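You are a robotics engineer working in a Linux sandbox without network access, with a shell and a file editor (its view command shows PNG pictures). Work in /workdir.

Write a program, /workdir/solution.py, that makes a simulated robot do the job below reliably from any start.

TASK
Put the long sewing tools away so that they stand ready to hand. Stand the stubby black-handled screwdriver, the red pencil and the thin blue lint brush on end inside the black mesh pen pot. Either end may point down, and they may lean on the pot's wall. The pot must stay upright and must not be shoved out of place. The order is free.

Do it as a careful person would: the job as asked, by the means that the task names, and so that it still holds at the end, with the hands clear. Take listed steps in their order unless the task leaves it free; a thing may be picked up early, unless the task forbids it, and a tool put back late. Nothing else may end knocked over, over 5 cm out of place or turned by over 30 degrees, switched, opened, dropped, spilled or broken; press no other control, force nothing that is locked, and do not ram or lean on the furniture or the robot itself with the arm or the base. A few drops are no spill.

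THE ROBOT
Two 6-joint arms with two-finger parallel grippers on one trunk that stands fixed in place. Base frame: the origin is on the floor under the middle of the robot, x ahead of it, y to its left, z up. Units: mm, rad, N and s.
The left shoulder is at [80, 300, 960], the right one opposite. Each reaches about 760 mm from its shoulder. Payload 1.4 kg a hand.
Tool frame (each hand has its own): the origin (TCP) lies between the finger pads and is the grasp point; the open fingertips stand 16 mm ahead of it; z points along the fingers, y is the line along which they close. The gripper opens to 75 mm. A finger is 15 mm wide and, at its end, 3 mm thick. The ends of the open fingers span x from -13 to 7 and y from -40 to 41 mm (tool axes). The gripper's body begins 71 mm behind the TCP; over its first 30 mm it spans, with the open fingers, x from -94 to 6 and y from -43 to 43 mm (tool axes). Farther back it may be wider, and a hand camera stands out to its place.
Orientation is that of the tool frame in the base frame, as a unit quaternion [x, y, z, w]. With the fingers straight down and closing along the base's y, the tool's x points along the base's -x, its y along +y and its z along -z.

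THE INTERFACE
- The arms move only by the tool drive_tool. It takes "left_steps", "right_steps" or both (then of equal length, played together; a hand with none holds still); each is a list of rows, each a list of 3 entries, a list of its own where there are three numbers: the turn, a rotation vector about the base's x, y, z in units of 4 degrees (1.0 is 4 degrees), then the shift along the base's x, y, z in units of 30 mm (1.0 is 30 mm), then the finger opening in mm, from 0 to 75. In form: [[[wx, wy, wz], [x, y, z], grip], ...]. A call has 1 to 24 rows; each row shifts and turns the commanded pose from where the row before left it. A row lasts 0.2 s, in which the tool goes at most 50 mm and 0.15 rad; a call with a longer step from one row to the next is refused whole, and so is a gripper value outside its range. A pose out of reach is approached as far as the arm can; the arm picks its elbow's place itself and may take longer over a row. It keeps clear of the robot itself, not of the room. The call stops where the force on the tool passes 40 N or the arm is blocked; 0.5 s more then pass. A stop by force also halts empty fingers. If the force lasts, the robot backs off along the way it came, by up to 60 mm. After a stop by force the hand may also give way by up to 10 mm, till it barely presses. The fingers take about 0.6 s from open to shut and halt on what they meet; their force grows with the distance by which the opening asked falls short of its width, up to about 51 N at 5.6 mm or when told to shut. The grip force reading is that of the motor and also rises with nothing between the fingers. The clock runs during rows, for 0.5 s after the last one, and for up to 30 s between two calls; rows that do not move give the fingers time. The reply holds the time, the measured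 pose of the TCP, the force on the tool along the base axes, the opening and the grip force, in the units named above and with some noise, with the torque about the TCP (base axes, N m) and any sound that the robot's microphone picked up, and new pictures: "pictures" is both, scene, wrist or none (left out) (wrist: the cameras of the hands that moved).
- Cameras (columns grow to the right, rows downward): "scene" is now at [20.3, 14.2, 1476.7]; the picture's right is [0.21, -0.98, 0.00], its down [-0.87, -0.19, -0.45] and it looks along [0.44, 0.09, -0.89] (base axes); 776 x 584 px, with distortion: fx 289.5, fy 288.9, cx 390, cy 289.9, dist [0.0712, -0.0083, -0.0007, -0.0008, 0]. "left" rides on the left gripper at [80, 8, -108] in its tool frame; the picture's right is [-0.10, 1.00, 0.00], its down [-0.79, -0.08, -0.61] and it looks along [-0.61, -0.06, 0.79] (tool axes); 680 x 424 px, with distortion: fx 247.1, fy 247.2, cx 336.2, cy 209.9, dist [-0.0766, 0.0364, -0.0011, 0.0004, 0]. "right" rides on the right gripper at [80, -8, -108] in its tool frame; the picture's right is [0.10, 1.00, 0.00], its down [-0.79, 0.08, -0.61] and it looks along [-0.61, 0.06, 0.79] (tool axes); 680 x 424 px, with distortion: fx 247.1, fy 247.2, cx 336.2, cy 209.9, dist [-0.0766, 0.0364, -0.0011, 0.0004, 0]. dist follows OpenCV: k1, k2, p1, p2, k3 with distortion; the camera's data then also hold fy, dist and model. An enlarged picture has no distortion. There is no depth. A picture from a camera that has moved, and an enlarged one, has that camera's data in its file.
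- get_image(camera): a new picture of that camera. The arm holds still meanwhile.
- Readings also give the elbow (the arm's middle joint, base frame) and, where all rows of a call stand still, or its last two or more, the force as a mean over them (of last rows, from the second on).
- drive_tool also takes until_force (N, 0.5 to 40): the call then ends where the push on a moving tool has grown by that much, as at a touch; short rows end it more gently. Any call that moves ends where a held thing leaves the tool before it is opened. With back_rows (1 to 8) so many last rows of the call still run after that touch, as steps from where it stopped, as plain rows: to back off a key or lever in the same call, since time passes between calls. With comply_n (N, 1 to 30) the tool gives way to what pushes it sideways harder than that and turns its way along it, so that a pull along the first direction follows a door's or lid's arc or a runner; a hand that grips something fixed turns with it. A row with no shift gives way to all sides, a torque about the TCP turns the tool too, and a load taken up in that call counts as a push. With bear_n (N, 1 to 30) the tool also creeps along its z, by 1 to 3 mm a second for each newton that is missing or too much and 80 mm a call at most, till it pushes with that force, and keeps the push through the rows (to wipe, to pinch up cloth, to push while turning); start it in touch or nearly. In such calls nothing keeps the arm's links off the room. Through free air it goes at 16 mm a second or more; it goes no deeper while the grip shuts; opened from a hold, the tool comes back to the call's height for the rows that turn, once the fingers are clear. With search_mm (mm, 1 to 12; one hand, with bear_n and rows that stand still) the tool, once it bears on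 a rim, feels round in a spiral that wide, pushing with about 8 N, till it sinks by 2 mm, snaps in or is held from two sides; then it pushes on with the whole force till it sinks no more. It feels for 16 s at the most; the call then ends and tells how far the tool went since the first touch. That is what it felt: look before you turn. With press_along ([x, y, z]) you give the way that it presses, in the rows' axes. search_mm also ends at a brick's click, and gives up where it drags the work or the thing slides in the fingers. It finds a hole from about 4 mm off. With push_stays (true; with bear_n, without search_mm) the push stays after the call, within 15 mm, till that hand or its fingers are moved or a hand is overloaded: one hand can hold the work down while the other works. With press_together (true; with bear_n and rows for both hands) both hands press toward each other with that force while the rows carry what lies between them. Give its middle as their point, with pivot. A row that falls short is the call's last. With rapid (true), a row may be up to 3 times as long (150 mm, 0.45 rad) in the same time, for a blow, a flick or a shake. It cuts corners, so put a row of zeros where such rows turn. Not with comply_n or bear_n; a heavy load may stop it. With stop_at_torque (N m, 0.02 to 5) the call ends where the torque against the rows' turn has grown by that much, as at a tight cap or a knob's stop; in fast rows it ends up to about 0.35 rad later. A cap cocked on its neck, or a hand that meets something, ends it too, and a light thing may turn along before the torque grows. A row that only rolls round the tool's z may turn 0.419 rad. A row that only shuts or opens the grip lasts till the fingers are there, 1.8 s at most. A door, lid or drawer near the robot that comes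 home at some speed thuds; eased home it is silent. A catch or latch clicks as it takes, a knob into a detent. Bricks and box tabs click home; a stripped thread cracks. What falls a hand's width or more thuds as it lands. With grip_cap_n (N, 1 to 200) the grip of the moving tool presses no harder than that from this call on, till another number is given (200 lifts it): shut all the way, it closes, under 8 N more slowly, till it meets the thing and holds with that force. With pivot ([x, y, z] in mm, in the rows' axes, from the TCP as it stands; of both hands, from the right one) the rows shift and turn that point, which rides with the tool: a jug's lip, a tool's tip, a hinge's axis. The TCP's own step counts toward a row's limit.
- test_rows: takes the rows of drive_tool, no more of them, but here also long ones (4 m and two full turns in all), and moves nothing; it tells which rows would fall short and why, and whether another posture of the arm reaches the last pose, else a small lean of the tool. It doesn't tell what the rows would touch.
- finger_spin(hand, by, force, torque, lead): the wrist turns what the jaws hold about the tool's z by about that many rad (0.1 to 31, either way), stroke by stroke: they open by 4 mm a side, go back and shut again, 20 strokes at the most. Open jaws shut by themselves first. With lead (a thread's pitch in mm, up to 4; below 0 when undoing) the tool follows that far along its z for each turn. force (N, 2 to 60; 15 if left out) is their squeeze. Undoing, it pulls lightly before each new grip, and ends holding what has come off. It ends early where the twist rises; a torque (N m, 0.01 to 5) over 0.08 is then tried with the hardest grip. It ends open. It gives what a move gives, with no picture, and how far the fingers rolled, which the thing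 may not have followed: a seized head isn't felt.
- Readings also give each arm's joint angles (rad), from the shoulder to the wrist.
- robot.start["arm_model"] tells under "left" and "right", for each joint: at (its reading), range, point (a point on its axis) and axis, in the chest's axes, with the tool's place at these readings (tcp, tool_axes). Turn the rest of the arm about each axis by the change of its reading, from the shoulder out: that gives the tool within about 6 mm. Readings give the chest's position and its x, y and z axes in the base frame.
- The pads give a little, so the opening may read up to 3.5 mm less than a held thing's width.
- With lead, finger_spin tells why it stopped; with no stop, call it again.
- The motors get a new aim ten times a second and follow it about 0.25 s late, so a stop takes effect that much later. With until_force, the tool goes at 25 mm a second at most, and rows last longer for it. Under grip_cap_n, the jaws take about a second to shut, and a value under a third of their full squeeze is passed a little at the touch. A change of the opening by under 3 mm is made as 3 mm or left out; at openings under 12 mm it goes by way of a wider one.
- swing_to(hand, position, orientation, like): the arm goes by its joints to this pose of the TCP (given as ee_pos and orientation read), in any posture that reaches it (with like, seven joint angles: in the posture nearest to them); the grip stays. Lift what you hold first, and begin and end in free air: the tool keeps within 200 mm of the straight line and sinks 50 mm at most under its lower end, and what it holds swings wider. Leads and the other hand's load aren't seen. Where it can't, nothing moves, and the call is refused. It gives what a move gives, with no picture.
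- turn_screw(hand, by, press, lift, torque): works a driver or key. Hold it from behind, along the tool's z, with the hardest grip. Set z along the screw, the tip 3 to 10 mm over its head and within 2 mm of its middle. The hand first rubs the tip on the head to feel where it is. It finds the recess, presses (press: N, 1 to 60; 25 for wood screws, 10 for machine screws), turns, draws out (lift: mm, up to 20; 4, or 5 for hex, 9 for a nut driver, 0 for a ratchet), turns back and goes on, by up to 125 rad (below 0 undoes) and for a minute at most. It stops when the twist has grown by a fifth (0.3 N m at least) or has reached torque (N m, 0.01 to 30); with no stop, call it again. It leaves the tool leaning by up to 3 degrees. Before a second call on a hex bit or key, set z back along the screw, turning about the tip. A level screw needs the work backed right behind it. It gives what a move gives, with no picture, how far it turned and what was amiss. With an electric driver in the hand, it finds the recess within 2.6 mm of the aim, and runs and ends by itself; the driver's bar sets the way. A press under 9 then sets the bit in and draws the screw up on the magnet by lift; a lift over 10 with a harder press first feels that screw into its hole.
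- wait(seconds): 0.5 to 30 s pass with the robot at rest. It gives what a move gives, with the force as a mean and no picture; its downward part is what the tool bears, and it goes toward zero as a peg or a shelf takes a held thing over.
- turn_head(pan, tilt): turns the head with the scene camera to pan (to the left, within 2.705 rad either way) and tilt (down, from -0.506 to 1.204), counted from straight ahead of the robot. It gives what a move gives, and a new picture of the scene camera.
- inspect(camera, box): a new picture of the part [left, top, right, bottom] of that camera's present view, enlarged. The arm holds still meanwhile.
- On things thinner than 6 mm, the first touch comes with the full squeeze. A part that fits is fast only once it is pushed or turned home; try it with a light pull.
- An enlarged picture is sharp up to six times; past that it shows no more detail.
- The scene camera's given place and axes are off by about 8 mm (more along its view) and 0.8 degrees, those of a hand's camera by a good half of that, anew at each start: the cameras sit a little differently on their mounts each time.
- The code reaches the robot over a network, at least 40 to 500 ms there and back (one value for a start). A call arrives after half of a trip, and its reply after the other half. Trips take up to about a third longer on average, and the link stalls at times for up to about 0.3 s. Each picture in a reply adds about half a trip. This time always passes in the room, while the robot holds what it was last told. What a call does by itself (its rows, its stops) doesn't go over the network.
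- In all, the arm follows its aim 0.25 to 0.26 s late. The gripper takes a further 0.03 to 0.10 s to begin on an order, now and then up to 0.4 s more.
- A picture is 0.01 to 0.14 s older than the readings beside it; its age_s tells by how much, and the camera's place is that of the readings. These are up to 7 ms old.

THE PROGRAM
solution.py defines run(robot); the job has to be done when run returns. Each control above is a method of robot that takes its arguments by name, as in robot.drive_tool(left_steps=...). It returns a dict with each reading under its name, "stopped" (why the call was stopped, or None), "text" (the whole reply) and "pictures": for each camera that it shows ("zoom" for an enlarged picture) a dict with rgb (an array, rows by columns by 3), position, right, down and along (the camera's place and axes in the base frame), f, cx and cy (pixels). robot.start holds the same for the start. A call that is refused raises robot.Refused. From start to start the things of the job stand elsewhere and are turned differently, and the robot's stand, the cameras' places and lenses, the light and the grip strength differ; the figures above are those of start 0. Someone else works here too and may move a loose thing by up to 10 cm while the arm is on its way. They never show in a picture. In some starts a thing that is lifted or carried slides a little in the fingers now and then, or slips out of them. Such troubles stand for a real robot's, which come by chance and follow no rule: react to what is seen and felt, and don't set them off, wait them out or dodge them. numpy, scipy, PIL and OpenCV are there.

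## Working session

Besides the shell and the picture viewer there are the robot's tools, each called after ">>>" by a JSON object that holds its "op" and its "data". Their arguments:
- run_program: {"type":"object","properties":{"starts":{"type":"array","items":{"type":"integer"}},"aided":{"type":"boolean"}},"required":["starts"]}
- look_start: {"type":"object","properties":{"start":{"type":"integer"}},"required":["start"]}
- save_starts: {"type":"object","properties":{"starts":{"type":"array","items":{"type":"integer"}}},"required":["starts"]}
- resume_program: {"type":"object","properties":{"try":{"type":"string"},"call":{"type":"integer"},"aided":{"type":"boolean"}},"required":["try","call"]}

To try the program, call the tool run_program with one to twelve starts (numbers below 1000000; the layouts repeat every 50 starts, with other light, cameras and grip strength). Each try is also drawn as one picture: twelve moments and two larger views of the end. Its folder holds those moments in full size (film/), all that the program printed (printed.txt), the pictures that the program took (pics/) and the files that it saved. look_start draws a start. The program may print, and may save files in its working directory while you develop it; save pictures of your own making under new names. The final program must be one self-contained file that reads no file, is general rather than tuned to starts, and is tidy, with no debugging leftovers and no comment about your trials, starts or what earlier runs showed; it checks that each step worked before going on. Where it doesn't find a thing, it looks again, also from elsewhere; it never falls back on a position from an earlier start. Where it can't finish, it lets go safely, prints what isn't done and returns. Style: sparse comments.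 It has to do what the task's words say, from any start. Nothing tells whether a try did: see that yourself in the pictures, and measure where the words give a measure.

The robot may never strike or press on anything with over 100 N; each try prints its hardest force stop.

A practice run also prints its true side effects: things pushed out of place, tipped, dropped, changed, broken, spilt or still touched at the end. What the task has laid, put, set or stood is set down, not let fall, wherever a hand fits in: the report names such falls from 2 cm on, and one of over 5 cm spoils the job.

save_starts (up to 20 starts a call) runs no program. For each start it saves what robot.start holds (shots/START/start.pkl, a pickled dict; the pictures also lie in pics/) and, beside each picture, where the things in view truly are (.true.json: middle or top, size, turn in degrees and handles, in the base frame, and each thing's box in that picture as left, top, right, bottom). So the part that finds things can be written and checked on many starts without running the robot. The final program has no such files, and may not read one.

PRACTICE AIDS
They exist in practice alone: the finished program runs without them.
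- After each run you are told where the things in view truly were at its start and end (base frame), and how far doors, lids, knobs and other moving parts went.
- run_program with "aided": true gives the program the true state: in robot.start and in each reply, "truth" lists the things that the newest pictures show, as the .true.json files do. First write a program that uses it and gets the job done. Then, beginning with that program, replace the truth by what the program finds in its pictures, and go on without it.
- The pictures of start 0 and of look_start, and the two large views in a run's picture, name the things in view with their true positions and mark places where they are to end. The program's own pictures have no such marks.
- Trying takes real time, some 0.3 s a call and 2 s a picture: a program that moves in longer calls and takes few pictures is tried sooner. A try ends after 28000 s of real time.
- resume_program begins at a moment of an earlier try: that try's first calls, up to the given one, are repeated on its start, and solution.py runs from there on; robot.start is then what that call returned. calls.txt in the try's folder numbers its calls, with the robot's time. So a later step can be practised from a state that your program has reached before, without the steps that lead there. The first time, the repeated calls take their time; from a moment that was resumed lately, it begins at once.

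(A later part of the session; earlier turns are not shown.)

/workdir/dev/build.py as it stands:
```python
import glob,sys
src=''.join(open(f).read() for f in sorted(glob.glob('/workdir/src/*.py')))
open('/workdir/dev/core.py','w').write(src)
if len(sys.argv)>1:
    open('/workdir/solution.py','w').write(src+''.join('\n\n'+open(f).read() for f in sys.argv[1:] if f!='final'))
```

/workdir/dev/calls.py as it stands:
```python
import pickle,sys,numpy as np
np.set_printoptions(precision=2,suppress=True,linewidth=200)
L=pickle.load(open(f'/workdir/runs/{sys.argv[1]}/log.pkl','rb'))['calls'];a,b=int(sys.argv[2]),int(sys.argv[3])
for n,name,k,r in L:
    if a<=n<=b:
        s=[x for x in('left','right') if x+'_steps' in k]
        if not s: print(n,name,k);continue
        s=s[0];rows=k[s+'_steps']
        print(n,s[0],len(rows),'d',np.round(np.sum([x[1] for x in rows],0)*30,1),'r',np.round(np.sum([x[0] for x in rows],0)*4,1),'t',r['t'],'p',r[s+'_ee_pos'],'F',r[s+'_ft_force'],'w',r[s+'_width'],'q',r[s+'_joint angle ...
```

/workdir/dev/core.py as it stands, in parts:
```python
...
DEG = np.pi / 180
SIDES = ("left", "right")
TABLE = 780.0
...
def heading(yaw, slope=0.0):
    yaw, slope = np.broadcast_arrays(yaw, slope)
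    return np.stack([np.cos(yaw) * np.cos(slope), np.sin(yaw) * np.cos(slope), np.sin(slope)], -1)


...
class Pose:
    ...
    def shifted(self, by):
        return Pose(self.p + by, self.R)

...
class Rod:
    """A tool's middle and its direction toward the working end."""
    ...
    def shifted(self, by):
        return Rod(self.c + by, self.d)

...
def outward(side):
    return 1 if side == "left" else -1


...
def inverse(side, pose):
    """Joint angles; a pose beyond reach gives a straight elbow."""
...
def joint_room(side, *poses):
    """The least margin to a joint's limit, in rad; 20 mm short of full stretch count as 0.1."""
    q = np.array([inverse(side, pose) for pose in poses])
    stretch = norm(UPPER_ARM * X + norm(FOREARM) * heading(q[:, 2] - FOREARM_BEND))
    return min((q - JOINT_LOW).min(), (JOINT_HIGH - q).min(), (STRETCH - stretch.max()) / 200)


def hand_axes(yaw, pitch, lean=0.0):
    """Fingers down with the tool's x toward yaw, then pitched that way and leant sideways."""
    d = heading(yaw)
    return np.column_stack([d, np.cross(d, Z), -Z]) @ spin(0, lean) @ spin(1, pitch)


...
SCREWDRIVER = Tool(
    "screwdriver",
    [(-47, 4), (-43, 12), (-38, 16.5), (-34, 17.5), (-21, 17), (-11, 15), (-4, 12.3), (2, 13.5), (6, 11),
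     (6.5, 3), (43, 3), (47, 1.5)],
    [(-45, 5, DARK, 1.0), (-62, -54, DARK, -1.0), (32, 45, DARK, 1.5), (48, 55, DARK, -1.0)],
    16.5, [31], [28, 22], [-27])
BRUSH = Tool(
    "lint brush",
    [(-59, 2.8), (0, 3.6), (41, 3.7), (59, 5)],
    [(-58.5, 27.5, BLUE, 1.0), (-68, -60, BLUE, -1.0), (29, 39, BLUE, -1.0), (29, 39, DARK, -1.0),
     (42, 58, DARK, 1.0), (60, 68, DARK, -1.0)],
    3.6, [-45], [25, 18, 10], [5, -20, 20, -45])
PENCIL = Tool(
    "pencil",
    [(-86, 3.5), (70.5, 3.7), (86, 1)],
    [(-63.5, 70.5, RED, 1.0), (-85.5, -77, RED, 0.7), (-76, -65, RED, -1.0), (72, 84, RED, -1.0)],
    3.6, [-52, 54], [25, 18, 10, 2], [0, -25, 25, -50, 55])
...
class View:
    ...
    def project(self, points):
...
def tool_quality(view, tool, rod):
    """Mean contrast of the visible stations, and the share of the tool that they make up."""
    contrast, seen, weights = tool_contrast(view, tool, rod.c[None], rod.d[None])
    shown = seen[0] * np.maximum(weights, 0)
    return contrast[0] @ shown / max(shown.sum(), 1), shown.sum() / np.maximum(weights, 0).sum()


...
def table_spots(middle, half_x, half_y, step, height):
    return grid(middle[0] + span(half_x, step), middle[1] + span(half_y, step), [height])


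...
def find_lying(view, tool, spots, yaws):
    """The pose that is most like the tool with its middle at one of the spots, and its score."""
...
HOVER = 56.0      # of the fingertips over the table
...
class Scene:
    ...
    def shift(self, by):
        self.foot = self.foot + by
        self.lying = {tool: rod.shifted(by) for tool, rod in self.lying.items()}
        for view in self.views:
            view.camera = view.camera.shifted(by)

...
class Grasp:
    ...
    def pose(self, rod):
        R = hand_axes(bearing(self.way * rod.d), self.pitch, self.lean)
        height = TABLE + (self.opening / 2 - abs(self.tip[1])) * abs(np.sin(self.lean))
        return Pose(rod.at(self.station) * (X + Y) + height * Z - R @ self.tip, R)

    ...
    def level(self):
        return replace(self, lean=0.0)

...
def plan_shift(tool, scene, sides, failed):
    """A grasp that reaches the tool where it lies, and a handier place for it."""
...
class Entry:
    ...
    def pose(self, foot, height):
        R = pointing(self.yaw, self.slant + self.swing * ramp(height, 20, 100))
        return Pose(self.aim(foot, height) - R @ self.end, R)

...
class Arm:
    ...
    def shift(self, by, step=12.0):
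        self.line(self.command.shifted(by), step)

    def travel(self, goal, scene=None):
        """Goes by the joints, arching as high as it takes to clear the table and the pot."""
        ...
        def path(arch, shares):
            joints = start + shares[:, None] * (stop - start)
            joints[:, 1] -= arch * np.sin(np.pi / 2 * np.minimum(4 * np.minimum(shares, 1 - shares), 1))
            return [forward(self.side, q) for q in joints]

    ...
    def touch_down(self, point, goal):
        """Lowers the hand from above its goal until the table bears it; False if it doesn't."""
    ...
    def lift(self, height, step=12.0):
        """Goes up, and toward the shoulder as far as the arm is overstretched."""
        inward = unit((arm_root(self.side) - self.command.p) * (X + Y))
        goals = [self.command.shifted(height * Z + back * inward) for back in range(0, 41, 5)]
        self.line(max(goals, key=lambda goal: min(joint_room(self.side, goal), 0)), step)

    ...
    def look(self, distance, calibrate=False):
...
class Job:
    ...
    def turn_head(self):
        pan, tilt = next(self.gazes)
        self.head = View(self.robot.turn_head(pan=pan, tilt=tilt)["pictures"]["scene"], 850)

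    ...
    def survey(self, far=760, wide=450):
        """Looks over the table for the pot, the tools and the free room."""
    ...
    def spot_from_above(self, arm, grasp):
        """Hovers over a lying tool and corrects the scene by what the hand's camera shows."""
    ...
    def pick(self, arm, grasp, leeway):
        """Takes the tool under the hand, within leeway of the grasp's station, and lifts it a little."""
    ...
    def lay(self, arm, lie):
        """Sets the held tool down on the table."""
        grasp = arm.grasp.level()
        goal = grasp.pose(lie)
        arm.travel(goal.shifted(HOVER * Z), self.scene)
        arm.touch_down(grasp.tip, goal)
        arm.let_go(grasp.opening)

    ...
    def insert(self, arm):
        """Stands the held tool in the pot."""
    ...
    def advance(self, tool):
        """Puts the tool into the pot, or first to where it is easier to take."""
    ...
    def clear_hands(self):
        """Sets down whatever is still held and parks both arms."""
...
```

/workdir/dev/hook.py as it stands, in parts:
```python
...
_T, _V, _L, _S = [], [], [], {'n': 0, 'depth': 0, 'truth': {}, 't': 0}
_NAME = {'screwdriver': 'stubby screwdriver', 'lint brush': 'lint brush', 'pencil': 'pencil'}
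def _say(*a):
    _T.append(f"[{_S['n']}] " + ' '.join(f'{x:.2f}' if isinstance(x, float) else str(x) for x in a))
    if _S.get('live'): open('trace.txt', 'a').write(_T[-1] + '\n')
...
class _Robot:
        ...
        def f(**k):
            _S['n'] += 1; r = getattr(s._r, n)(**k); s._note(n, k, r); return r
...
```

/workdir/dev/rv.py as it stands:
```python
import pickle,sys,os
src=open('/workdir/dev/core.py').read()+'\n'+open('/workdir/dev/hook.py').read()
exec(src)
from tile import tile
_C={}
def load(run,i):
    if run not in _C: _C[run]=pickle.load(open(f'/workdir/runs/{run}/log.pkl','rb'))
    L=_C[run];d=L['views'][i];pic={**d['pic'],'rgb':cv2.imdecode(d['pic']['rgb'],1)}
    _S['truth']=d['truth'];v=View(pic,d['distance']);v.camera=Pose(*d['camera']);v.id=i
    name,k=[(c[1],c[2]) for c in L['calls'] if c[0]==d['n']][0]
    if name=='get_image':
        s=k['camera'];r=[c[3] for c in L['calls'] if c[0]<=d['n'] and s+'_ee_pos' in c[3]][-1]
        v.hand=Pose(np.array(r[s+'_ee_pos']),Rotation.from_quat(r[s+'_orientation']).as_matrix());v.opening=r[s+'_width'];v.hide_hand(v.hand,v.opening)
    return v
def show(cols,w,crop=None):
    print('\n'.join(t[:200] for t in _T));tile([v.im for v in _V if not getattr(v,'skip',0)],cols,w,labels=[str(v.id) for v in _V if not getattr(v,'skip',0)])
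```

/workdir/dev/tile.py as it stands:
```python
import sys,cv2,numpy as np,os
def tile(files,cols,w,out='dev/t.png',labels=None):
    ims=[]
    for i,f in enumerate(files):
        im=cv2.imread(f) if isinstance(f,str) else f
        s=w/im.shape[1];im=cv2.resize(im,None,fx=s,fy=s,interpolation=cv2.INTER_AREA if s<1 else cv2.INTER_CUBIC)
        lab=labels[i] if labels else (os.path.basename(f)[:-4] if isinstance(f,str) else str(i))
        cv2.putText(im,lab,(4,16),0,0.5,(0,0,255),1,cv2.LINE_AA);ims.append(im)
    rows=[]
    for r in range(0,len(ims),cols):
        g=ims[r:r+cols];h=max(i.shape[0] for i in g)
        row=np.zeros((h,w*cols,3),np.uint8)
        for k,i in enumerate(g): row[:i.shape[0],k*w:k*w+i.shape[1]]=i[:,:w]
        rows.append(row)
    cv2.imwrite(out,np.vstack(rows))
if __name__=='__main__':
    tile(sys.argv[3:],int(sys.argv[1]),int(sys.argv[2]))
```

```bash
cd /workdir && python3 dev/calls.py 015_start5 441 447 | cut -c1-200; python3 dev/calls.py 015_start5 550 551 | cut -c1-200; python3 dev/calls.py 015_start7 1292 1294 | cut -c1-200; grep -B3 "not where it was" runs/015_start7/trace.txt | grep "find_lying\|mount" | head -6 | cut -c1-170; tail -42 runs/015_start5/trace.txt | head -16 | cut -c1-170; ls runs/015_start5/v26*; grep -B2 "screwdriver is not where" runs/015_start5/trace.txt | cut -c1-170
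```

```text
441 r 1 d [-0.3 -0.3 -4. ] r [0. 0. 0.] t 784.3 p [550.1, -292.5, 806.7] F [0.4, -0.5, 2.8] w 47.0 q [0.237, 0.717, 0.0, 1.824, 0.077, 1.997, -1.381] 
442 r 1 d [ 0.  -0.4 -4. ] r [0. 0. 0.] t 785.3 p [549.9, -293.3, 804.0] F [-0.4, 0.4, 3.2] w 47.0 q [0.236, 0.724, 0.0, 1.827, 0.065, 1.998, -1.381] 
443 r 1 d [ 0.1  0.1 -4. ] r [0. 0. 0.] t 786.4 p [549.9, -293.6, 803.8] F [-2.8, 0.1, 5.4] w 47.2 q [0.237, 0.726, 0.0, 1.827, 0.061, 2.004, -1.381] 
444 r 1 d [ 0.  0. -4.] r [0. 0. 0.] t 787.4 p [549.9, -294.5, 803.7] F [-5.0, -0.5, 4.4] w 47.0 q [0.239, 0.731, 0.0, 1.827, 0.054, 2.019, -1.379] 
445 get_image {'camera': 'right'}
446 r 1 d [  0.   0. -10.] r [0. 0. 0.] t 789.1 p [550.0, -294.2, 802.7] F [-6.4, 0.6, 10.6] w 47.0 q [0.246, 0.74, 0.0, 1.827, 0.047, 2.039, -1.381] 
447 r 2 d [0. 0. 0.] r [0. 0. 0.] t 790.2 p [549.9, -294.3, 803.4] F [0.3, -0.2, 0.3] w 44.1 q [0.248, 0.74, 0.0, 1.826, 0.045, 2.049, -1.381] STOP
550 get_image {'camera': 'right'}
551 r 8 d [ 0.   0.  -9.6] r [0. 0. 0.] t 963.9 p [563.2, -299.8, 809.1] F [-0.2, -0.1, 0.8] w 37.6 q [-0.147, 0.672, 0.0, 1.838, 0.047, 1.386, 1.405] STOP
1292 get_image {'camera': 'left'}
1293 l 1 d [  0.   0. -10.] r [0. 0. 0.] t 2076.6 p [553.9, 298.2, 807.7] F [-6.7, -1.4, 11.0] w 30.4 q [0.15, 0.639, 0.0, 1.92, -0.023, 1.747, -1.436] 
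1294 l 2 d [0. 0. 0.] r [0. 0. 0.] t 2078.8 p [560.2, 296.4, 801.3] F [0.3, 0.4, 0.2] w 0.0 q [0.15, 0.668, 0.0, 1.92, -0.08, 1.742, -1.442] STOP
[154] find_lying v32 lint brush [ 560.9 -291.9  783.6] yaw 89 tilt 90 score 76.4 q 0.93 1.00  true [559.0, -290.0, 784.0] yaw 88.0 tilt 0
[157] mount v38 [-2.7 -0.1  5.1] 0.44
[157] find_lying v38 lint brush [ 560.4 -290.8  784.4] yaw 91 tilt 89 score 28.1 q 0.77 0.46  true [559.0, -290.0, 784.0] yaw 88.0 tilt 0
[204] find_lying v49 lint brush [ 558.8 -300.2  783.6] yaw 89 tilt 89 score 75.6 q 0.93 1.00  true [557.0, -301.0, 784.0] yaw 88.0 tilt 0
[207] mount v55 [-2.5 -0.3  4.1] 0.44
[207] find_lying v55 lint brush [ 559.8 -301.7  784.8] yaw 90 tilt 89 score 24.0 q 0.67 0.47  true [557.0, -301.0, 784.0] yaw 88.0 tilt 0
[1009] find_lying v253 pencil [565.2 302.2 783.6] yaw 85 tilt 89 score 101.1 q 0.93 1.00  true [560.0, 296.0, 784.0] yaw 85.0 tilt 108
[1009] find_lying v254 lint brush [ 562.9 -303.6  783.6] yaw 91 tilt 90 score 63.6 q 0.82 1.00  true [564.0, -303.0, 784.0] yaw 92.0 tilt 0
[1011] mount v260 [-9.6 -0.9  2.7] 0.47
[1011] find_lying v260 pencil [557.9 299.3 781. ] yaw 89 tilt 90 score 46.8 q 0.69 0.64  true [560.0, 296.0, 784.0] yaw 85.0 tilt 108
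[1024] lower True at [558.  306.  780.7] off [0.1 1.7] to 763.95 tips 770.54 F 5.40
[1025] fit_lying v261 pencil [560.6 300.9 774.1] yaw 91 tilt 88 score 102.0 q 0.94 0.96 moved [2.8 1.6 0. ] [ 2.6 -0.   2.1] 
[1027] grip 0.00 -> 0.00
[1028] SETBACK the pencil is not in the fingers
[1028] RESULT pencil press 18 0 False w 0.0 dz -9.3 F 3.3
[1029] grip 20.00 -> 19.90
[1033] find_pot v262 [470.7  67.7 780. ] 0.33
[1033] find_pot v263 [470.4  66.6 780. ] 0.21
[1034] find_pot v264 [470.2  67.1 780. ] 0.32
[1035] side v265 [ -7.5 -27.2  20.9] [-6.6  3.7] 0.72
[1036] side v266 [-0.5  1.7  0.8] [-6.4  3.7] 0.76
[1037] side v267 [-18.4 -11.3  12.6] [ 1.6 -0.4] 0.75
runs/015_start5/v26.jpg
runs/015_start5/v260.jpg
runs/015_start5/v261.jpg
runs/015_start5/v262.jpg
runs/015_start5/v263.jpg
runs/015_start5/v264.jpg
runs/015_start5/v265.jpg
runs/015_start5/v266.jpg
runs/015_start5/v267.jpg
runs/015_start5/v268.jpg
[10] mount v5 [-11.1   1.3  10.4] 0.46
[10] find_lying v5 screwdriver [ 387.3 -116.1  800.5] yaw -82 tilt 90 score 0.7 q 0.18 0.36  true [534.0, -87.0, 789.0] yaw -51.0 tilt 166
[10] SETBACK the screwdriver is not where it was
```

```bash
cd /workdir && python3 dev/tile.py 3 520 runs/015_start5/v262.jpg runs/015_start5/v2{3,4}.jpg runs/015_start5/v{05,29,31}.jpg; grep -n "^\[1038\]" runs/015_start5/trace.txt | cut -c1-200
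```

```text
559:[1038] side v268 [-0.5 -1.4  0.4] [ 1.4 -0.5] 0.77
560:[1038] standing [264, 266, 268] screwdriver score 29.26 [ 3.3 24.5 46.1] lean 26 [0, -1, 31] ERR [ 0.3  6.5 -2.9]
561:[1038] find_lying v263 lint brush [ 562.7 -303.6  783.6] yaw 91 tilt 90 score 63.6 q 0.82 1.00  true [564.0, -303.0, 784.0] yaw 92.0 tilt 0
562:[1038] Traceback (most recent call last):
```

View /workdir/dev/t.png

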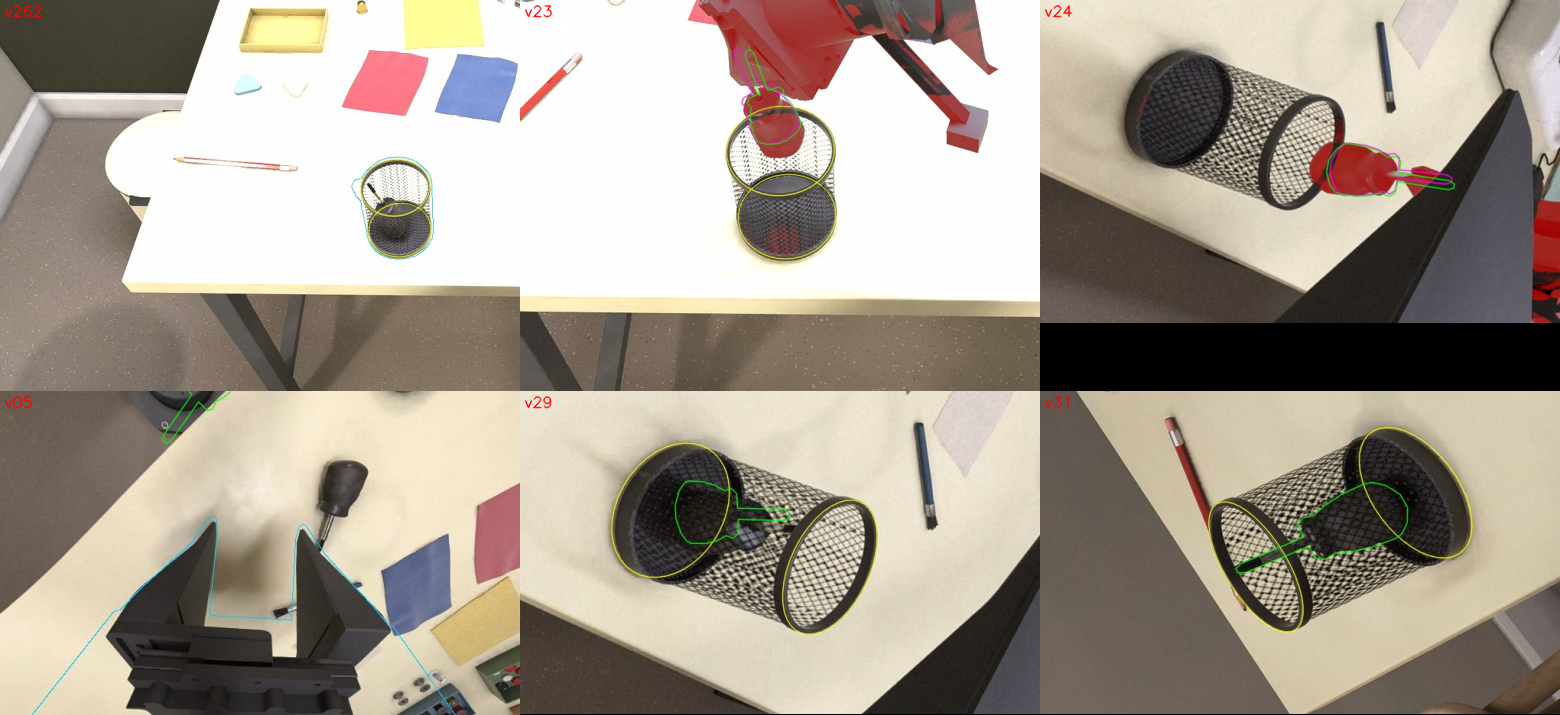

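```bash
cd /workdir && cat > dev/exp2.py <<'E'
def _work(s):
    s.clear_hands(); s.turn_head()
    def safe(f):
        try: s.clear_hands(); s.survey(); f(); return True
        except (Setback, KeyError) as e: return False
    for _ in range(4):
        if not s.inserted: safe(lambda: s.advance(SCREWDRIVER))
    for tool, side in ((BRUSH, 'right'), (PENCIL, 'left')):
        arm = s.arms[side]; lie = Rod(np.array([560., 280 * outward(side), TABLE + 3.6]), Y)
        def place():
            g, _ = plan_shift(tool, s.scene, SIDES, []); assert g.side == side
            s.spot_from_above(arm, g); s.pick(arm, g, 15)
            s.lay(arm, max((lie, Rod(lie.c, -lie.d)), key=lambda l: joint_room(side, g.level().pose(l.shifted(-80 * X)))))
        for name, R, opening, tip, beyond in [('p28', hand_axes(0, 28 * DEG), 50, [-4, 0, 16], 26), ('l36', hand_axes(-np.pi / 2 * outward(side), 0, 36 * DEG * outward(side)), 0, [0, 0, 16], 20),
                                         ('p-36', hand_axes(np.pi, -36 * DEG), 50, [6, 0, 16], 18), ('l22', hand_axes(-np.pi / 2 * outward(side), 0, 22 * DEG * outward(side)), 0, [0, 0, 16], 18)]:
            for _ in range(3):
                if safe(place): break
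            def trial():
                rod = s.scene.lying[tool]; p = np.array(tip, float)
                goal = Pose(rod.c * (X + Y) + beyond * X + TABLE * Z - R @ p, R)
                arm.grip = opening; arm.travel(goal.shifted(HOVER * Z), s.scene)
                arm.touch_down(p, goal)
                out = []
                for i in range(5):
                    if i: arm.shift(-20 * X - 1.5 * Z, 5.0)
                    arm.look(150); t = _S['truth'][_NAME[tool.name]]
                    out.append(f"tip {arm.pose.place(p)[[0, 2]]} F{arm.borne:.0f} tool {t['centre'][0]:.0f} y{t['yaw']:.0f}")
                arm.lift(60); arm.look(200); t = _S['truth'][_NAME[tool.name]]
                _say('RESULT', tool.name, name, R[:, 2], ' | '.join(out), 'end', t['centre'], t['yaw'])
            safe(trial)
    return []
Job.work = _work
E
python3 dev/build.py dev/hook.py dev/exp2.py; python3 - <<'E'
import sys;sys.path.insert(0,'dev')
from core import *
for side in SIDES:
    for R in (hand_axes(0,28*DEG),hand_axes(-np.pi/2*outward(side),0,36*DEG*outward(side)),hand_axes(np.pi,-36*DEG),hand_axes(-np.pi/2*outward(side),0,22*DEG*outward(side))):
        print(side,R[:,2].round(2),[round(joint_room(side,Pose(np.array([x,280*outward(side),795.]),R)),2) for x in (580,490)],inverse(side,Pose(np.array([560,280*outward(side),795.]),R)).round(2))
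E
```

```text
left [ 0.47  0.   -0.88] [np.float64(-1.04), np.float64(-1.03)] [-0.05  0.64  2.    0.02  0.02  3.1 ]
left [ 0.59  0.   -0.81] [np.float64(0.54), np.float64(0.55)] [ 0.06  0.66  1.94 -0.09 -0.04 -1.52]
left [ 0.59 -0.   -0.81] [np.float64(0.53), np.float64(0.91)] [-0.05  0.7   1.73  0.08  0.03 -0.04]
left [ 0.37  0.   -0.93] [np.float64(0.45), np.float64(0.55)] [ 0.05  0.74  1.64  0.37 -0.02 -1.52]
right [ 0.47  0.   -0.88] [np.float64(-1.04), np.float64(-1.03)] [ 0.05  0.64  2.    0.02 -0.02 -3.1 ]
right [ 0.59 -0.   -0.81] [np.float64(0.54), np.float64(0.55)] [-0.06  0.66  1.94 -0.09  0.04  1.52]
right [ 0.59 -0.   -0.81] [np.float64(0.53), np.float64(0.91)] [ 0.05  0.7   1.73  0.08 -0.03  0.04]
right [ 0.37 -0.   -0.93] [np.float64(0.45), np.float64(0.55)] [-0.05  0.74  1.64  0.37  0.02  1.52]
```

```bash
cd /workdir && sed -i "s/('p28', hand_axes(0, 28 \* DEG), 50, \[-4, 0, 16\], 26)/('l48', hand_axes(-np.pi \/ 2 * outward(side), 0, 48 * DEG * outward(side)), 0, [0, 0, 16], 24)/" dev/exp2.py && python3 dev/build.py dev/hook.py dev/exp2.py
```

```text
(no output)
```

>>> {"op": "run_program", "data": {"starts": [7], "aided": true}}

```text
start 7: the program ran to its end; ended at 1065 s after 671 calls; force stops 0; side effects: none; picture: runs/016_start7/film.png
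truly, at the start (base frame, mm): stubby screwdriver middle [505.0, -228.0, 796.0], turned 34.0 degrees; pen pot middle [462.0, -2.0, 829.0], turned -152.0 degrees; pencil middle [485.0, 261.0, 784.0], turned -90.0 degrees; lint brush middle [600.0, -188.0, 784.0], turned -117.0 degrees; marking chalk middle [724.0, 311.0, 783.0], turned -70.0 degrees; marking chalk middle [721.0, 239.0, 783.0], turned -20.0 degrees; calico swatch middle [724.0, -183.0, 780.0], its own corners [[657.0, -131.0, 781.0], [661.0, -230.0, 780.0], [790.0, -232.0, 780.0], [785.0, -134.0, 781.0]], 100% lying open; cotton swatch middle [733.0, 97.0, 780.0], its own corners [[679.0, 162.0, 780.0], [661.0, 65.0, 782.0], [786.0, 34.0, 780.0], [804.0, 131.0, 780.0]], 100% lying open; denim swatch middle [723.0, -44.0, 781.0], its own corners [[671.0, 22.0, 781.0], [650.0, -74.0, 781.0], [774.0, -107.0, 781.0], [795.0, -11.0, 781.0]], 100% lying open
truly, at the end (base frame, mm): stubby screwdriver middle [473.0, 18.0, 832.0], turned 68.0 degrees; pen pot middle [468.0, 2.0, 829.0], turned -153.0 degrees; pencil middle [493.0, 278.0, 784.0], turned -86.0 degrees; lint brush middle [493.0, -279.0, 784.0], turned 88.0 degrees; marking chalk middle [724.0, 311.0, 783.0], turned -70.0 degrees; marking chalk middle [721.0, 239.0, 783.0], turned -20.0 degrees; cotton swatch middle [733.0, 97.0, 780.0], its own corners [[679.0, 162.0, 780.0], [661.0, 65.0, 782.0], [786.0, 34.0, 780.0], [804.0, 131.0, 780.0]], 100% lying open; empty parts tray middle [840.0, 270.0, 789.0], turned -90.0 degrees; denim swatch middle [723.0, -44.0, 781.0], its own corners [[671.0, 22.0, 781.0], [650.0, -74.0, 781.0], [774.0, -107.0, 781.0], [795.0, -11.0, 781.0]], 100% lying open; thimble middle [900.0, 150.0, 790.0],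 turned -90.0 degrees
truly, parts that move: front machine threader grip turns from 0 (shut) to 10 (open) degrees: -0 at the start, -0 to -0 on the way, -0 at the end; tweezers leg turns from 0 (shut) to 3 (open) degrees: -0 at the start, -0 to -0 on the way, -0 at the end; front machine needle bar slides from 0 (shut) to 32 (open) mm: 0 at the start, 0 to 0 on the way, 0 at the end; front machine reverse lever slides from 0 (shut) to 13 (open) mm: -0 at the start, -0 to -0 on the way, -0 at the end; front machine presser foot slides from 0 (shut) to 9 (open) mm: -0 at the start, -0 to -0 on the way, -0 at the end; front machine stitch length dial turns from 0 (shut) to 120 (open) degrees: 40 at the start, 40 to 40 on the way, 40 at the end; front machine stitch dial turns from 0 (shut) to 180 (open) degrees: 0 at the start, 0 to 0 on the way, 0 at the end; front machine tension dial turns from 0 (shut) to 200 (open) degrees: 80 at the start, 80 to 80 on the way, 80 at the end
All three tools stand in the pot.
```

```bash
cd /workdir && grep "RESULT\|SETB\|STOPP\|Error" runs/016_start7/trace.txt | cut -c1-330
```

```text
[158] RESULT lint brush l48 [ 0.7 -0.  -0.7] tip [585.2 783.1] F4 tool 557 y-92 | tip [578.  783.4] F-1 tool 557 y-92 | tip [557.5 783.7] F-1 tool 541 y-93 | tip [540.  783.5] F-1 tool 524 y-93 | tip [520.6 783.4] F2 tool 505 y-94 end [494.0, -290.0, 784.0] -94.00
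[234] RESULT lint brush l36 [ 0.6 -0.  -0.8] tip [585.1 782.3] F7 tool 563 y87 | tip [584.5 783.1] F0 tool 563 y87 | tip [564.8 783.2] F-0 tool 552 y86 | tip [547.3 782.9] F1 tool 534 y86 | tip [529.2 783.1] F1 tool 517 y86 end [504.0, -274.0, 784.0] 87.00
[305] RESULT lint brush p-36 [ 0.6 -0.  -0.8] tip [581.1 781.4] F7 tool 561 y87 | tip [580.9 782.6] F1 tool 561 y87 | tip [567.5 782.5] F1 tool 556 y86 | tip [549.3 782.4] F1 tool 538 y86 | tip [529.6 782.1] F1 tool 518 y86 end [489.0, -280.0, 784.0] 87.00
[382] RESULT lint brush l22 [ 0.4 -0.  -0.9] tip [580.1 781.4] F6 tool 561 y88 | tip [579.5 781.8] F3 tool 561 y88 | tip [571.3 782. ] F2 tool 561 y88 | tip [551.9 781.8] F2 tool 542 y88 | tip [534.3 781.5] F2 tool 524 y88 end [493.0, -279.0, 784.0] 88.00
[453] RESULT pencil l48 [ 0.7  0.  -0.7] tip [589.4 786.4] F9 tool 562 y-87 | tip [581.5 787. ] F-1 tool 562 y-87 | tip [563.1 788.6] F-1 tool 553 y-88 | tip [543.8 788.4] F0 tool 533 y-91 | tip [525.8 788.3] F0 tool 514 y-94 end [503.0, 279.0, 784.0] -95.00
[526] RESULT pencil l36 [ 0.6  0.  -0.8] tip [584.6 783.5] F10 tool 563 y-87 | tip [583.8 784.7] F1 tool 563 y-87 | tip [566.6 785.2] F2 tool 559 y-87 | tip [547.8 785.1] F1 tool 539 y-89 | tip [528.6 785. ] F2 tool 519 y-93 end [499.0, 280.0, 784.0] -93.00
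[598] RESULT pencil p-36 [ 0.6 -0.  -0.8] tip [582.7 784. ] F8 tool 563 y-87 | tip [581.7 785.4] F3 tool 563 y-87 | tip [569.9 785.5] F0 tool 562 y-86 | tip [549.1 785.7] F3 tool 542 y-86 | tip [531.3 785.8] F3 tool 524 y-86 end [493.0, 282.0, 784.0] -86.00
[671] RESULT pencil l22 [ 0.4  0.  -0.9] tip [580.3 782.8] F6 tool 561 y-87 | tip [579.6 783.6] F4 tool 561 y-87 | tip [567.  783.9] F-0 tool 559 y-87 | tip [546.  783.7] F2 tool 539 y-87 | tip [528.9 783.7] F3 tool 522 y-87 end [493.0, 278.0, 784.0] -86.00
```

```bash
cd /workdir && cat > dev/t18.py <<'E'
import sys;sys.path.insert(0,'dev')
from rv import *
v=load('015_start5',262);t=v.truth['pencil'];print(t['centre'],t['yaw'],t['tilt'],v.focal/v.distance)
rod=Rod(np.array([574.,301,783.6]),heading(85*DEG))
x,y=v.project(rod.c).round().astype(int);print(x,y)
for dy in range(-9,9): print(dy,v.pic['rgb'][y+dy,x],v.image[y+dy,x].round(),v.maps[y+dy,x,0].round(2))
r,s=find_lying(v,PENCIL,table_spots(rod.c,30,30,3,783.6),(0,2*np.pi));print(r,s,tool_quality(v,PENCIL,r))
cv2.imwrite('dev/t.png',np.vstack([cv2.resize(a[y-25:y+25,x-110:x+110],None,fx=5,fy=5,interpolation=cv2.INTER_NEAREST) for a in (v.pic['rgb'][...,::-1],np.dstack([((v.maps[...,0]+.5)*255).astype(np.uint8)]*3))]))
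E
python3 dev/t18.py
```

```text
[569.0, 295.0, 784.0] 85.0 54 [1.1 1.1]
351 244
-9 [254 255 254] [254. 255. 254.] -0.5
-8 [255 255 255] [255. 255. 255.] -0.5
-7 [255 255 255] [255. 255. 254.] -0.5
-6 [255 254 252] [255. 254. 252.] -0.5
-5 [255 254 250] [252. 244. 240.] -0.5
-4 [237 192 184] [236. 199. 192.] -0.46
-3 [202 149 144] [218. 175. 170.] -0.32
-2 [255 255 254] [246. 237. 235.] -0.5
-1 [255 255 255] [255. 254. 254.] -0.5
0 [254 254 254] [254. 254. 253.] -0.5
1 [253 251 250] [254. 252. 251.] -0.5
2 [255 253 251] [249. 245. 241.] -0.5
3 [220 203 192] [228. 214. 203.] -0.5
4 [233 218 200] [233. 220. 205.] -0.5
5 [255 255 242] [251. 248. 236.] -0.5
6 [255 255 250] [255. 255. 249.] -0.5
7 [255 255 255] [255. 255. 254.] -0.5
8 [255 255 255] [255. 255. 255.] -0.5
Rod(c=array([574.6, 301. , 783.6]), d=array([ 0.1,  1. , -0. ])) 13.783898429357759 (np.float64(0.25744196868876), np.float64(1.0))
```

View /workdir/dev/t.png

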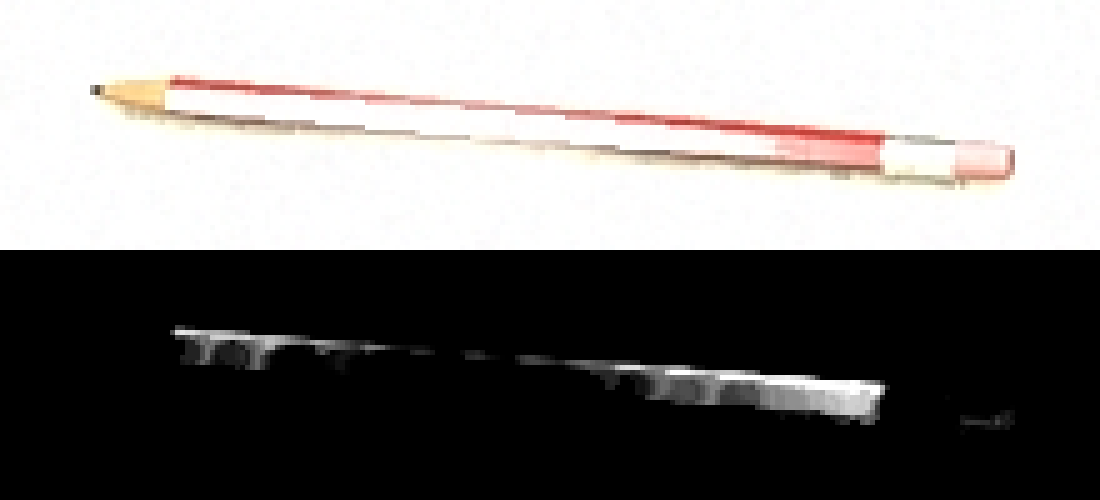

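```bash
cd /workdir && ls . src dev && wc -l src/*.py && cat src/a_geo.py
```

```text
.:
dev
pics
runs
shots
solution.py
src
src_v1
src_v2
src_v3
start0

dev:
align.py
bench.py
build.py
calls.py
common.py
core.py
core_v2.py
e1.py
ed.py
exp1.py
exp2.py
fitcam.py
hook.py
ik.py
kin.py
ls.py
m0.png
m1.png
mont.py
reach.py
replay.py
rv.py
t.png
t1.py
t10.py
t11.py
t12.py
t13.py
t14.py
t15.py
t16.py
t17.py
t18.py
t2.png
t2.py
t3.py
t4.py
t5.py
t6.py
t7.py
t8.py
t9.py
tile.py
truecam.py

src:
a_geo.py
b_see.py
c_plan.py
d_arm.py
e_job.py
  281 src/a_geo.py
  310 src/b_see.py
  260 src/c_plan.py
  171 src/d_arm.py
  332 src/e_job.py
 1354 total
"""Stand the screwdriver, the lint brush and the pencil in the pen pot (mm, rad, base frame)."""
import copy
import itertools
from collections import Counter
from dataclasses import dataclass, field, replace

import cv2
import numpy as np
from scipy.spatial.transform import Rotation

X, Y, Z = np.eye(3)
DEG = np.pi / 180
SIDES = ("left", "right")
TABLE = 780.0
POT_FLOOR, POT_RIM = TABLE + 4, TABLE + 98
POT_INNER, POT_OUTER = 37.0, 40.5
POT_TOP = (POT_RIM - TABLE) * Z  # from its foot


def turn(vector):
    return Rotation.from_rotvec(vector).as_matrix()


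def rotvec(matrix):
    return Rotation.from_matrix(matrix).as_rotvec()


def norm(v):
    return np.linalg.norm(v, axis=-1)


def unit(v):
    return v / np.maximum(norm(v), 1e-9)[..., None]


def heading(yaw, slope=0.0):
    yaw, slope = np.broadcast_arrays(yaw, slope)
    return np.stack([np.cos(yaw) * np.cos(slope), np.sin(yaw) * np.cos(slope), np.sin(slope)], -1)


def bearing(v):
    return np.arctan2(v[..., 1], v[..., 0])


def wrap(angle):
    return (angle + np.pi) % (2 * np.pi) - np.pi


def ramp(value, low, high):
    return np.clip((value - low) / (high - low), 0, 1)


def grid(*axes):
    return np.stack(np.meshgrid(*axes, indexing="ij"), -1).reshape(-1, len(axes)).astype(float)


def span(half, step):
    return np.arange(-half, half + step / 2, step)


def maximise(score, start, spread, rounds=14, size=160):
    """Cross-entropy search; score takes a batch of parameter rows."""
    rng = np.random.default_rng(0)
    mean, cov = np.array(start, float), np.diag(np.square(spread, dtype=float))
    best = mean
    for _ in range(rounds):
        rows = rng.multivariate_normal(mean, cov, size, method="eigh")
        rows[0], rows[1] = best, mean
        values = score(rows)
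        elite = rows[np.argsort(-values)[:size // 8]]
        best = elite[0]
        cov = 0.25 * cov + 0.75 * (elite - mean).T @ (elite - mean) / len(elite)
        mean = elite.mean(0)
    return best, values.max()


@dataclass
class Pose:
    p: np.ndarray
    R: np.ndarray

    def place(self, local):
        return self.p + local @ self.R.T

    def local(self, points):
        return (points - self.p) @ self.R

    def shifted(self, by):
        return Pose(self.p + by, self.R)

    def turned(self, rotation, about):
        return Pose(about + rotation @ (self.p - about), rotation @ self.R)

    def steps_to(self, goal, step, angle):
        rotation = rotvec(goal.R @ self.R.T)
        count = int(max(norm(goal.p - self.p) / step, norm(rotation) / angle)) + 1
        return [Pose(self.p + share * (goal.p - self.p), turn(share * rotation) @ self.R)
                for share in np.arange(1, count + 1) / count]


@dataclass
class Rod:
    """A tool's middle and its direction toward the working end."""
    c: np.ndarray
    d: np.ndarray

    def at(self, station):
        return self.c + np.multiply.outer(station, self.d)

    def shifted(self, by):
        return Rod(self.c + by, self.d)

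    def pivoted(self, near, d):
        """Turned into the direction d about its point that is nearest to near."""
        station = (near - self.c) @ self.d
        return Rod(self.at(station) - station * d, d)

    def carried(self, hand):
        return Rod(hand.place(self.c), hand.R @ self.d)

    def within(self, hand):
        return Rod(hand.local(self.c), self.d @ hand.R)


# ---------------------------------------------------------------- arm and hand

UPPER_ARM, FOREARM, WRIST_LINK = 264.0, np.array([245.0, 0, 60]), 74.0
FOREARM_BEND = np.arctan2(FOREARM[2], FOREARM[0])
WRIST_TO_TCP = np.array([44.0, 0, 166.3])
TOOL_AT_ZERO = np.column_stack([-Z, Y, X])
STRETCH = 505.0  # from shoulder to wrist; a straighter arm shakes and misreads its force
JOINT_LOW = np.array([-2.5, -1.53, -np.inf, -1.536, -1.45, -2.06])
JOINT_HIGH = np.array([2.5, 2.05, 3.0, 1.536, 1.45, 2.06])
MIRROR = np.array([-1, 1, 1, 1, -1, -1])
FINGER_FRONT, FINGER_HEEL, FINGER_END = 6.0, -4.0, 16.0


def outward(side):
    return 1 if side == "left" else -1


def arm_root(side):
    return np.array([60.0, 300.0 * outward(side), 960.0])


def spin(axis, angle):
    c, s = np.cos(angle), np.sin(angle)
    i, j = (axis + 1) % 3, (axis + 2) % 3
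    matrix = np.eye(3)
    matrix[i, i], matrix[i, j], matrix[j, i], matrix[j, j] = c, -s, s, c
    return matrix


def forward(side, q):
    frame = spin(2, q[0])
    point = arm_root(side) + 20 * frame[:, 0]
    for angle, link in ((q[1], UPPER_ARM * Z), (q[2] - np.pi / 2, FOREARM), (q[3], WRIST_LINK * X)):
        frame = frame @ spin(1, angle)
        point = point + frame @ link
    R = frame @ spin(2, q[4]) @ spin(0, q[5]) @ TOOL_AT_ZERO
    return Pose(point + R @ WRIST_TO_TCP, R)


def inverse(side, pose):
    """Joint angles; a pose beyond reach gives a straight elbow."""
    v = pose.p - pose.R @ WRIST_TO_TCP - arm_root(side)
    yaw = bearing(v)
    frame = spin(2, -yaw) @ pose.R @ TOOL_AT_ZERO.T
    swing = np.arcsin(np.clip(frame[1, 0], -1, 1))
    pitch = np.arctan2(-frame[2, 0], frame[0, 0])
    frame = spin(2, -swing) @ spin(1, -pitch) @ frame
    r = np.hypot(v[0], v[1]) - 20 - WRIST_LINK * np.cos(pitch)
    h = v[2] + WRIST_LINK * np.sin(pitch)
    a, b, d = UPPER_ARM, norm(FOREARM), np.hypot(r, h)
    shoulder = np.arctan2(r, h) - np.arccos(np.clip((a * a + d * d - b * b) / (2 * a * d), -1, 1))
    elbow = np.arccos(np.clip((d * d - a * a - b * b) / (2 * a * b), -1, 1)) + FOREARM_BEND
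    wrist = pitch - shoulder - elbow + np.pi / 2
    return np.array([yaw, shoulder, elbow, wrist, swing, np.arctan2(frame[2, 1], frame[1, 1])])


def joint_room(side, *poses):
    """The least margin to a joint's limit, in rad; 20 mm short of full stretch count as 0.1."""
    q = np.array([inverse(side, pose) for pose in poses])
    stretch = norm(UPPER_ARM * X + norm(FOREARM) * heading(q[:, 2] - FOREARM_BEND))
    return min((q - JOINT_LOW).min(), (JOINT_HIGH - q).min(), (STRETCH - stretch.max()) / 200)


def hand_axes(yaw, pitch, lean=0.0):
    """Fingers down with the tool's x toward yaw, then pitched that way and leant sideways."""
    d = heading(yaw)
    return np.column_stack([d, np.cross(d, Z), -Z]) @ spin(0, lean) @ spin(1, pitch)


def finger_back(z):
    return np.interp(z, [-48, -40, -32, FINGER_END], [-95, -68, -52, FINGER_HEEL])


def finger_thickness(z):
    return np.interp(z, [-58, -14, FINGER_END], [22, 6, 2])


def finger_points(opening, heights, across=2):
    z, share = grid(heights, np.linspace(0, 1, across)).T
    x = FINGER_FRONT + share * (finger_back(z) - FINGER_FRONT)
    return [np.vstack([np.column_stack([x, sign * (opening / 2 + thick), z]) for thick in (0 * z, finger_thickness(z))])
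            for sign in (-1, 1)]


def hand_balls(opening):
    """The hand as rows of (x, y, z, radius) in the tool frame."""
    fingers = np.vstack(finger_points(opening, [16, 8, 0, -8, -16, -24, -32, -40, -48, -62], 4))
    parts = [(fingers, 0), (grid([-95, -60, -25, 7], [-47, 0, 47], [-65, -100]), 0),
             (grid([-44], [0], [-110, -140]), 34), (grid([-44], [0], [-190]), 62),
             (grid([0, 25, 50], [0], [-120]), 14), (grid([82], [0], [-118]), 25)]
    return np.vstack([np.column_stack([points, np.full(len(points), radius)]) for points, radius in parts])


# ---------------------------------------------------------------- the tools

RED, BLUE, DARK, SEEN = range(4)


@dataclass(eq=False)
class Tool:
    name: str
    profile: list        # (station, radius) along the axis
    marks: list          # (from, to, colour, weight); a negative weight means "not this colour"
    axis_height: float   # when it lies on the table
    holds: list          # stations to hold it by for the pot; the farther end goes down
    pitches: list        # of the hand for such a hold, in degrees, the best first
    handles: list        # stations to hold it by for a move on the table, the best first

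    @property
    def half(self):
        return self.profile[-1][0]

    @property
    def fat(self):
        return self.axis_height > 10

    @property
    def rest(self):
        """The station on which it lies."""
        return -30.0 if self.fat else 0.0

    def resting(self, rod, table=TABLE):
        return rod.shifted((table + self.axis_height - rod.at(self.rest)[2]) * Z)

    def radius(self, station):
        return np.interp(station, *zip(*self.profile))

    def balls(self, rod):
        first = self.profile[0][0] + (12 if self.fat else 0)
        stations = np.linspace(first, self.half, int(self.half / 3))
        return np.column_stack([rod.at(stations), self.radius(stations)])


SCREWDRIVER = Tool(
    "screwdriver",
    [(-47, 4), (-43, 12), (-38, 16.5), (-34, 17.5), (-21, 17), (-11, 15), (-4, 12.3), (2, 13.5), (6, 11),
     (6.5, 3), (43, 3), (47, 1.5)],
    [(-45, 5, DARK, 1.0), (-62, -54, DARK, -1.0), (32, 45, DARK, 1.5), (48, 55, DARK, -1.0)],
    16.5, [31], [28, 22], [-27])
BRUSH = Tool(
    "lint brush",
    [(-59, 2.8), (0, 3.6), (41, 3.7), (59, 5)],
    [(-58.5, 27.5, BLUE, 1.0), (-68, -60, BLUE, -1.0), (29, 39, BLUE, -1.0), (29, 39, DARK, -1.0),
     (42, 58, DARK, 1.0), (60, 68, DARK, -1.0)],
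    3.6, [-45], [25, 18, 10], [5, -20, 20, -45])
PENCIL = Tool(
    "pencil",
    [(-86, 3.5), (70.5, 3.7), (86, 1)],
    [(-63.5, 70.5, RED, 1.0), (-85.5, -77, RED, 0.7), (-76, -65, RED, -1.0), (72, 84, RED, -1.0)],
    3.6, [-52, 54], [25, 18, 10, 2], [0, -25, 25, -50, 55])
TOOLS = (SCREWDRIVER, BRUSH, PENCIL)


def lower_end(tool, held):
    """Which end of a held tool goes down (1: the working end), and where that end is in the tool frame."""
    way = 1 if held.d[0] > 0 else -1
    return way, held.at(way * tool.half)
```

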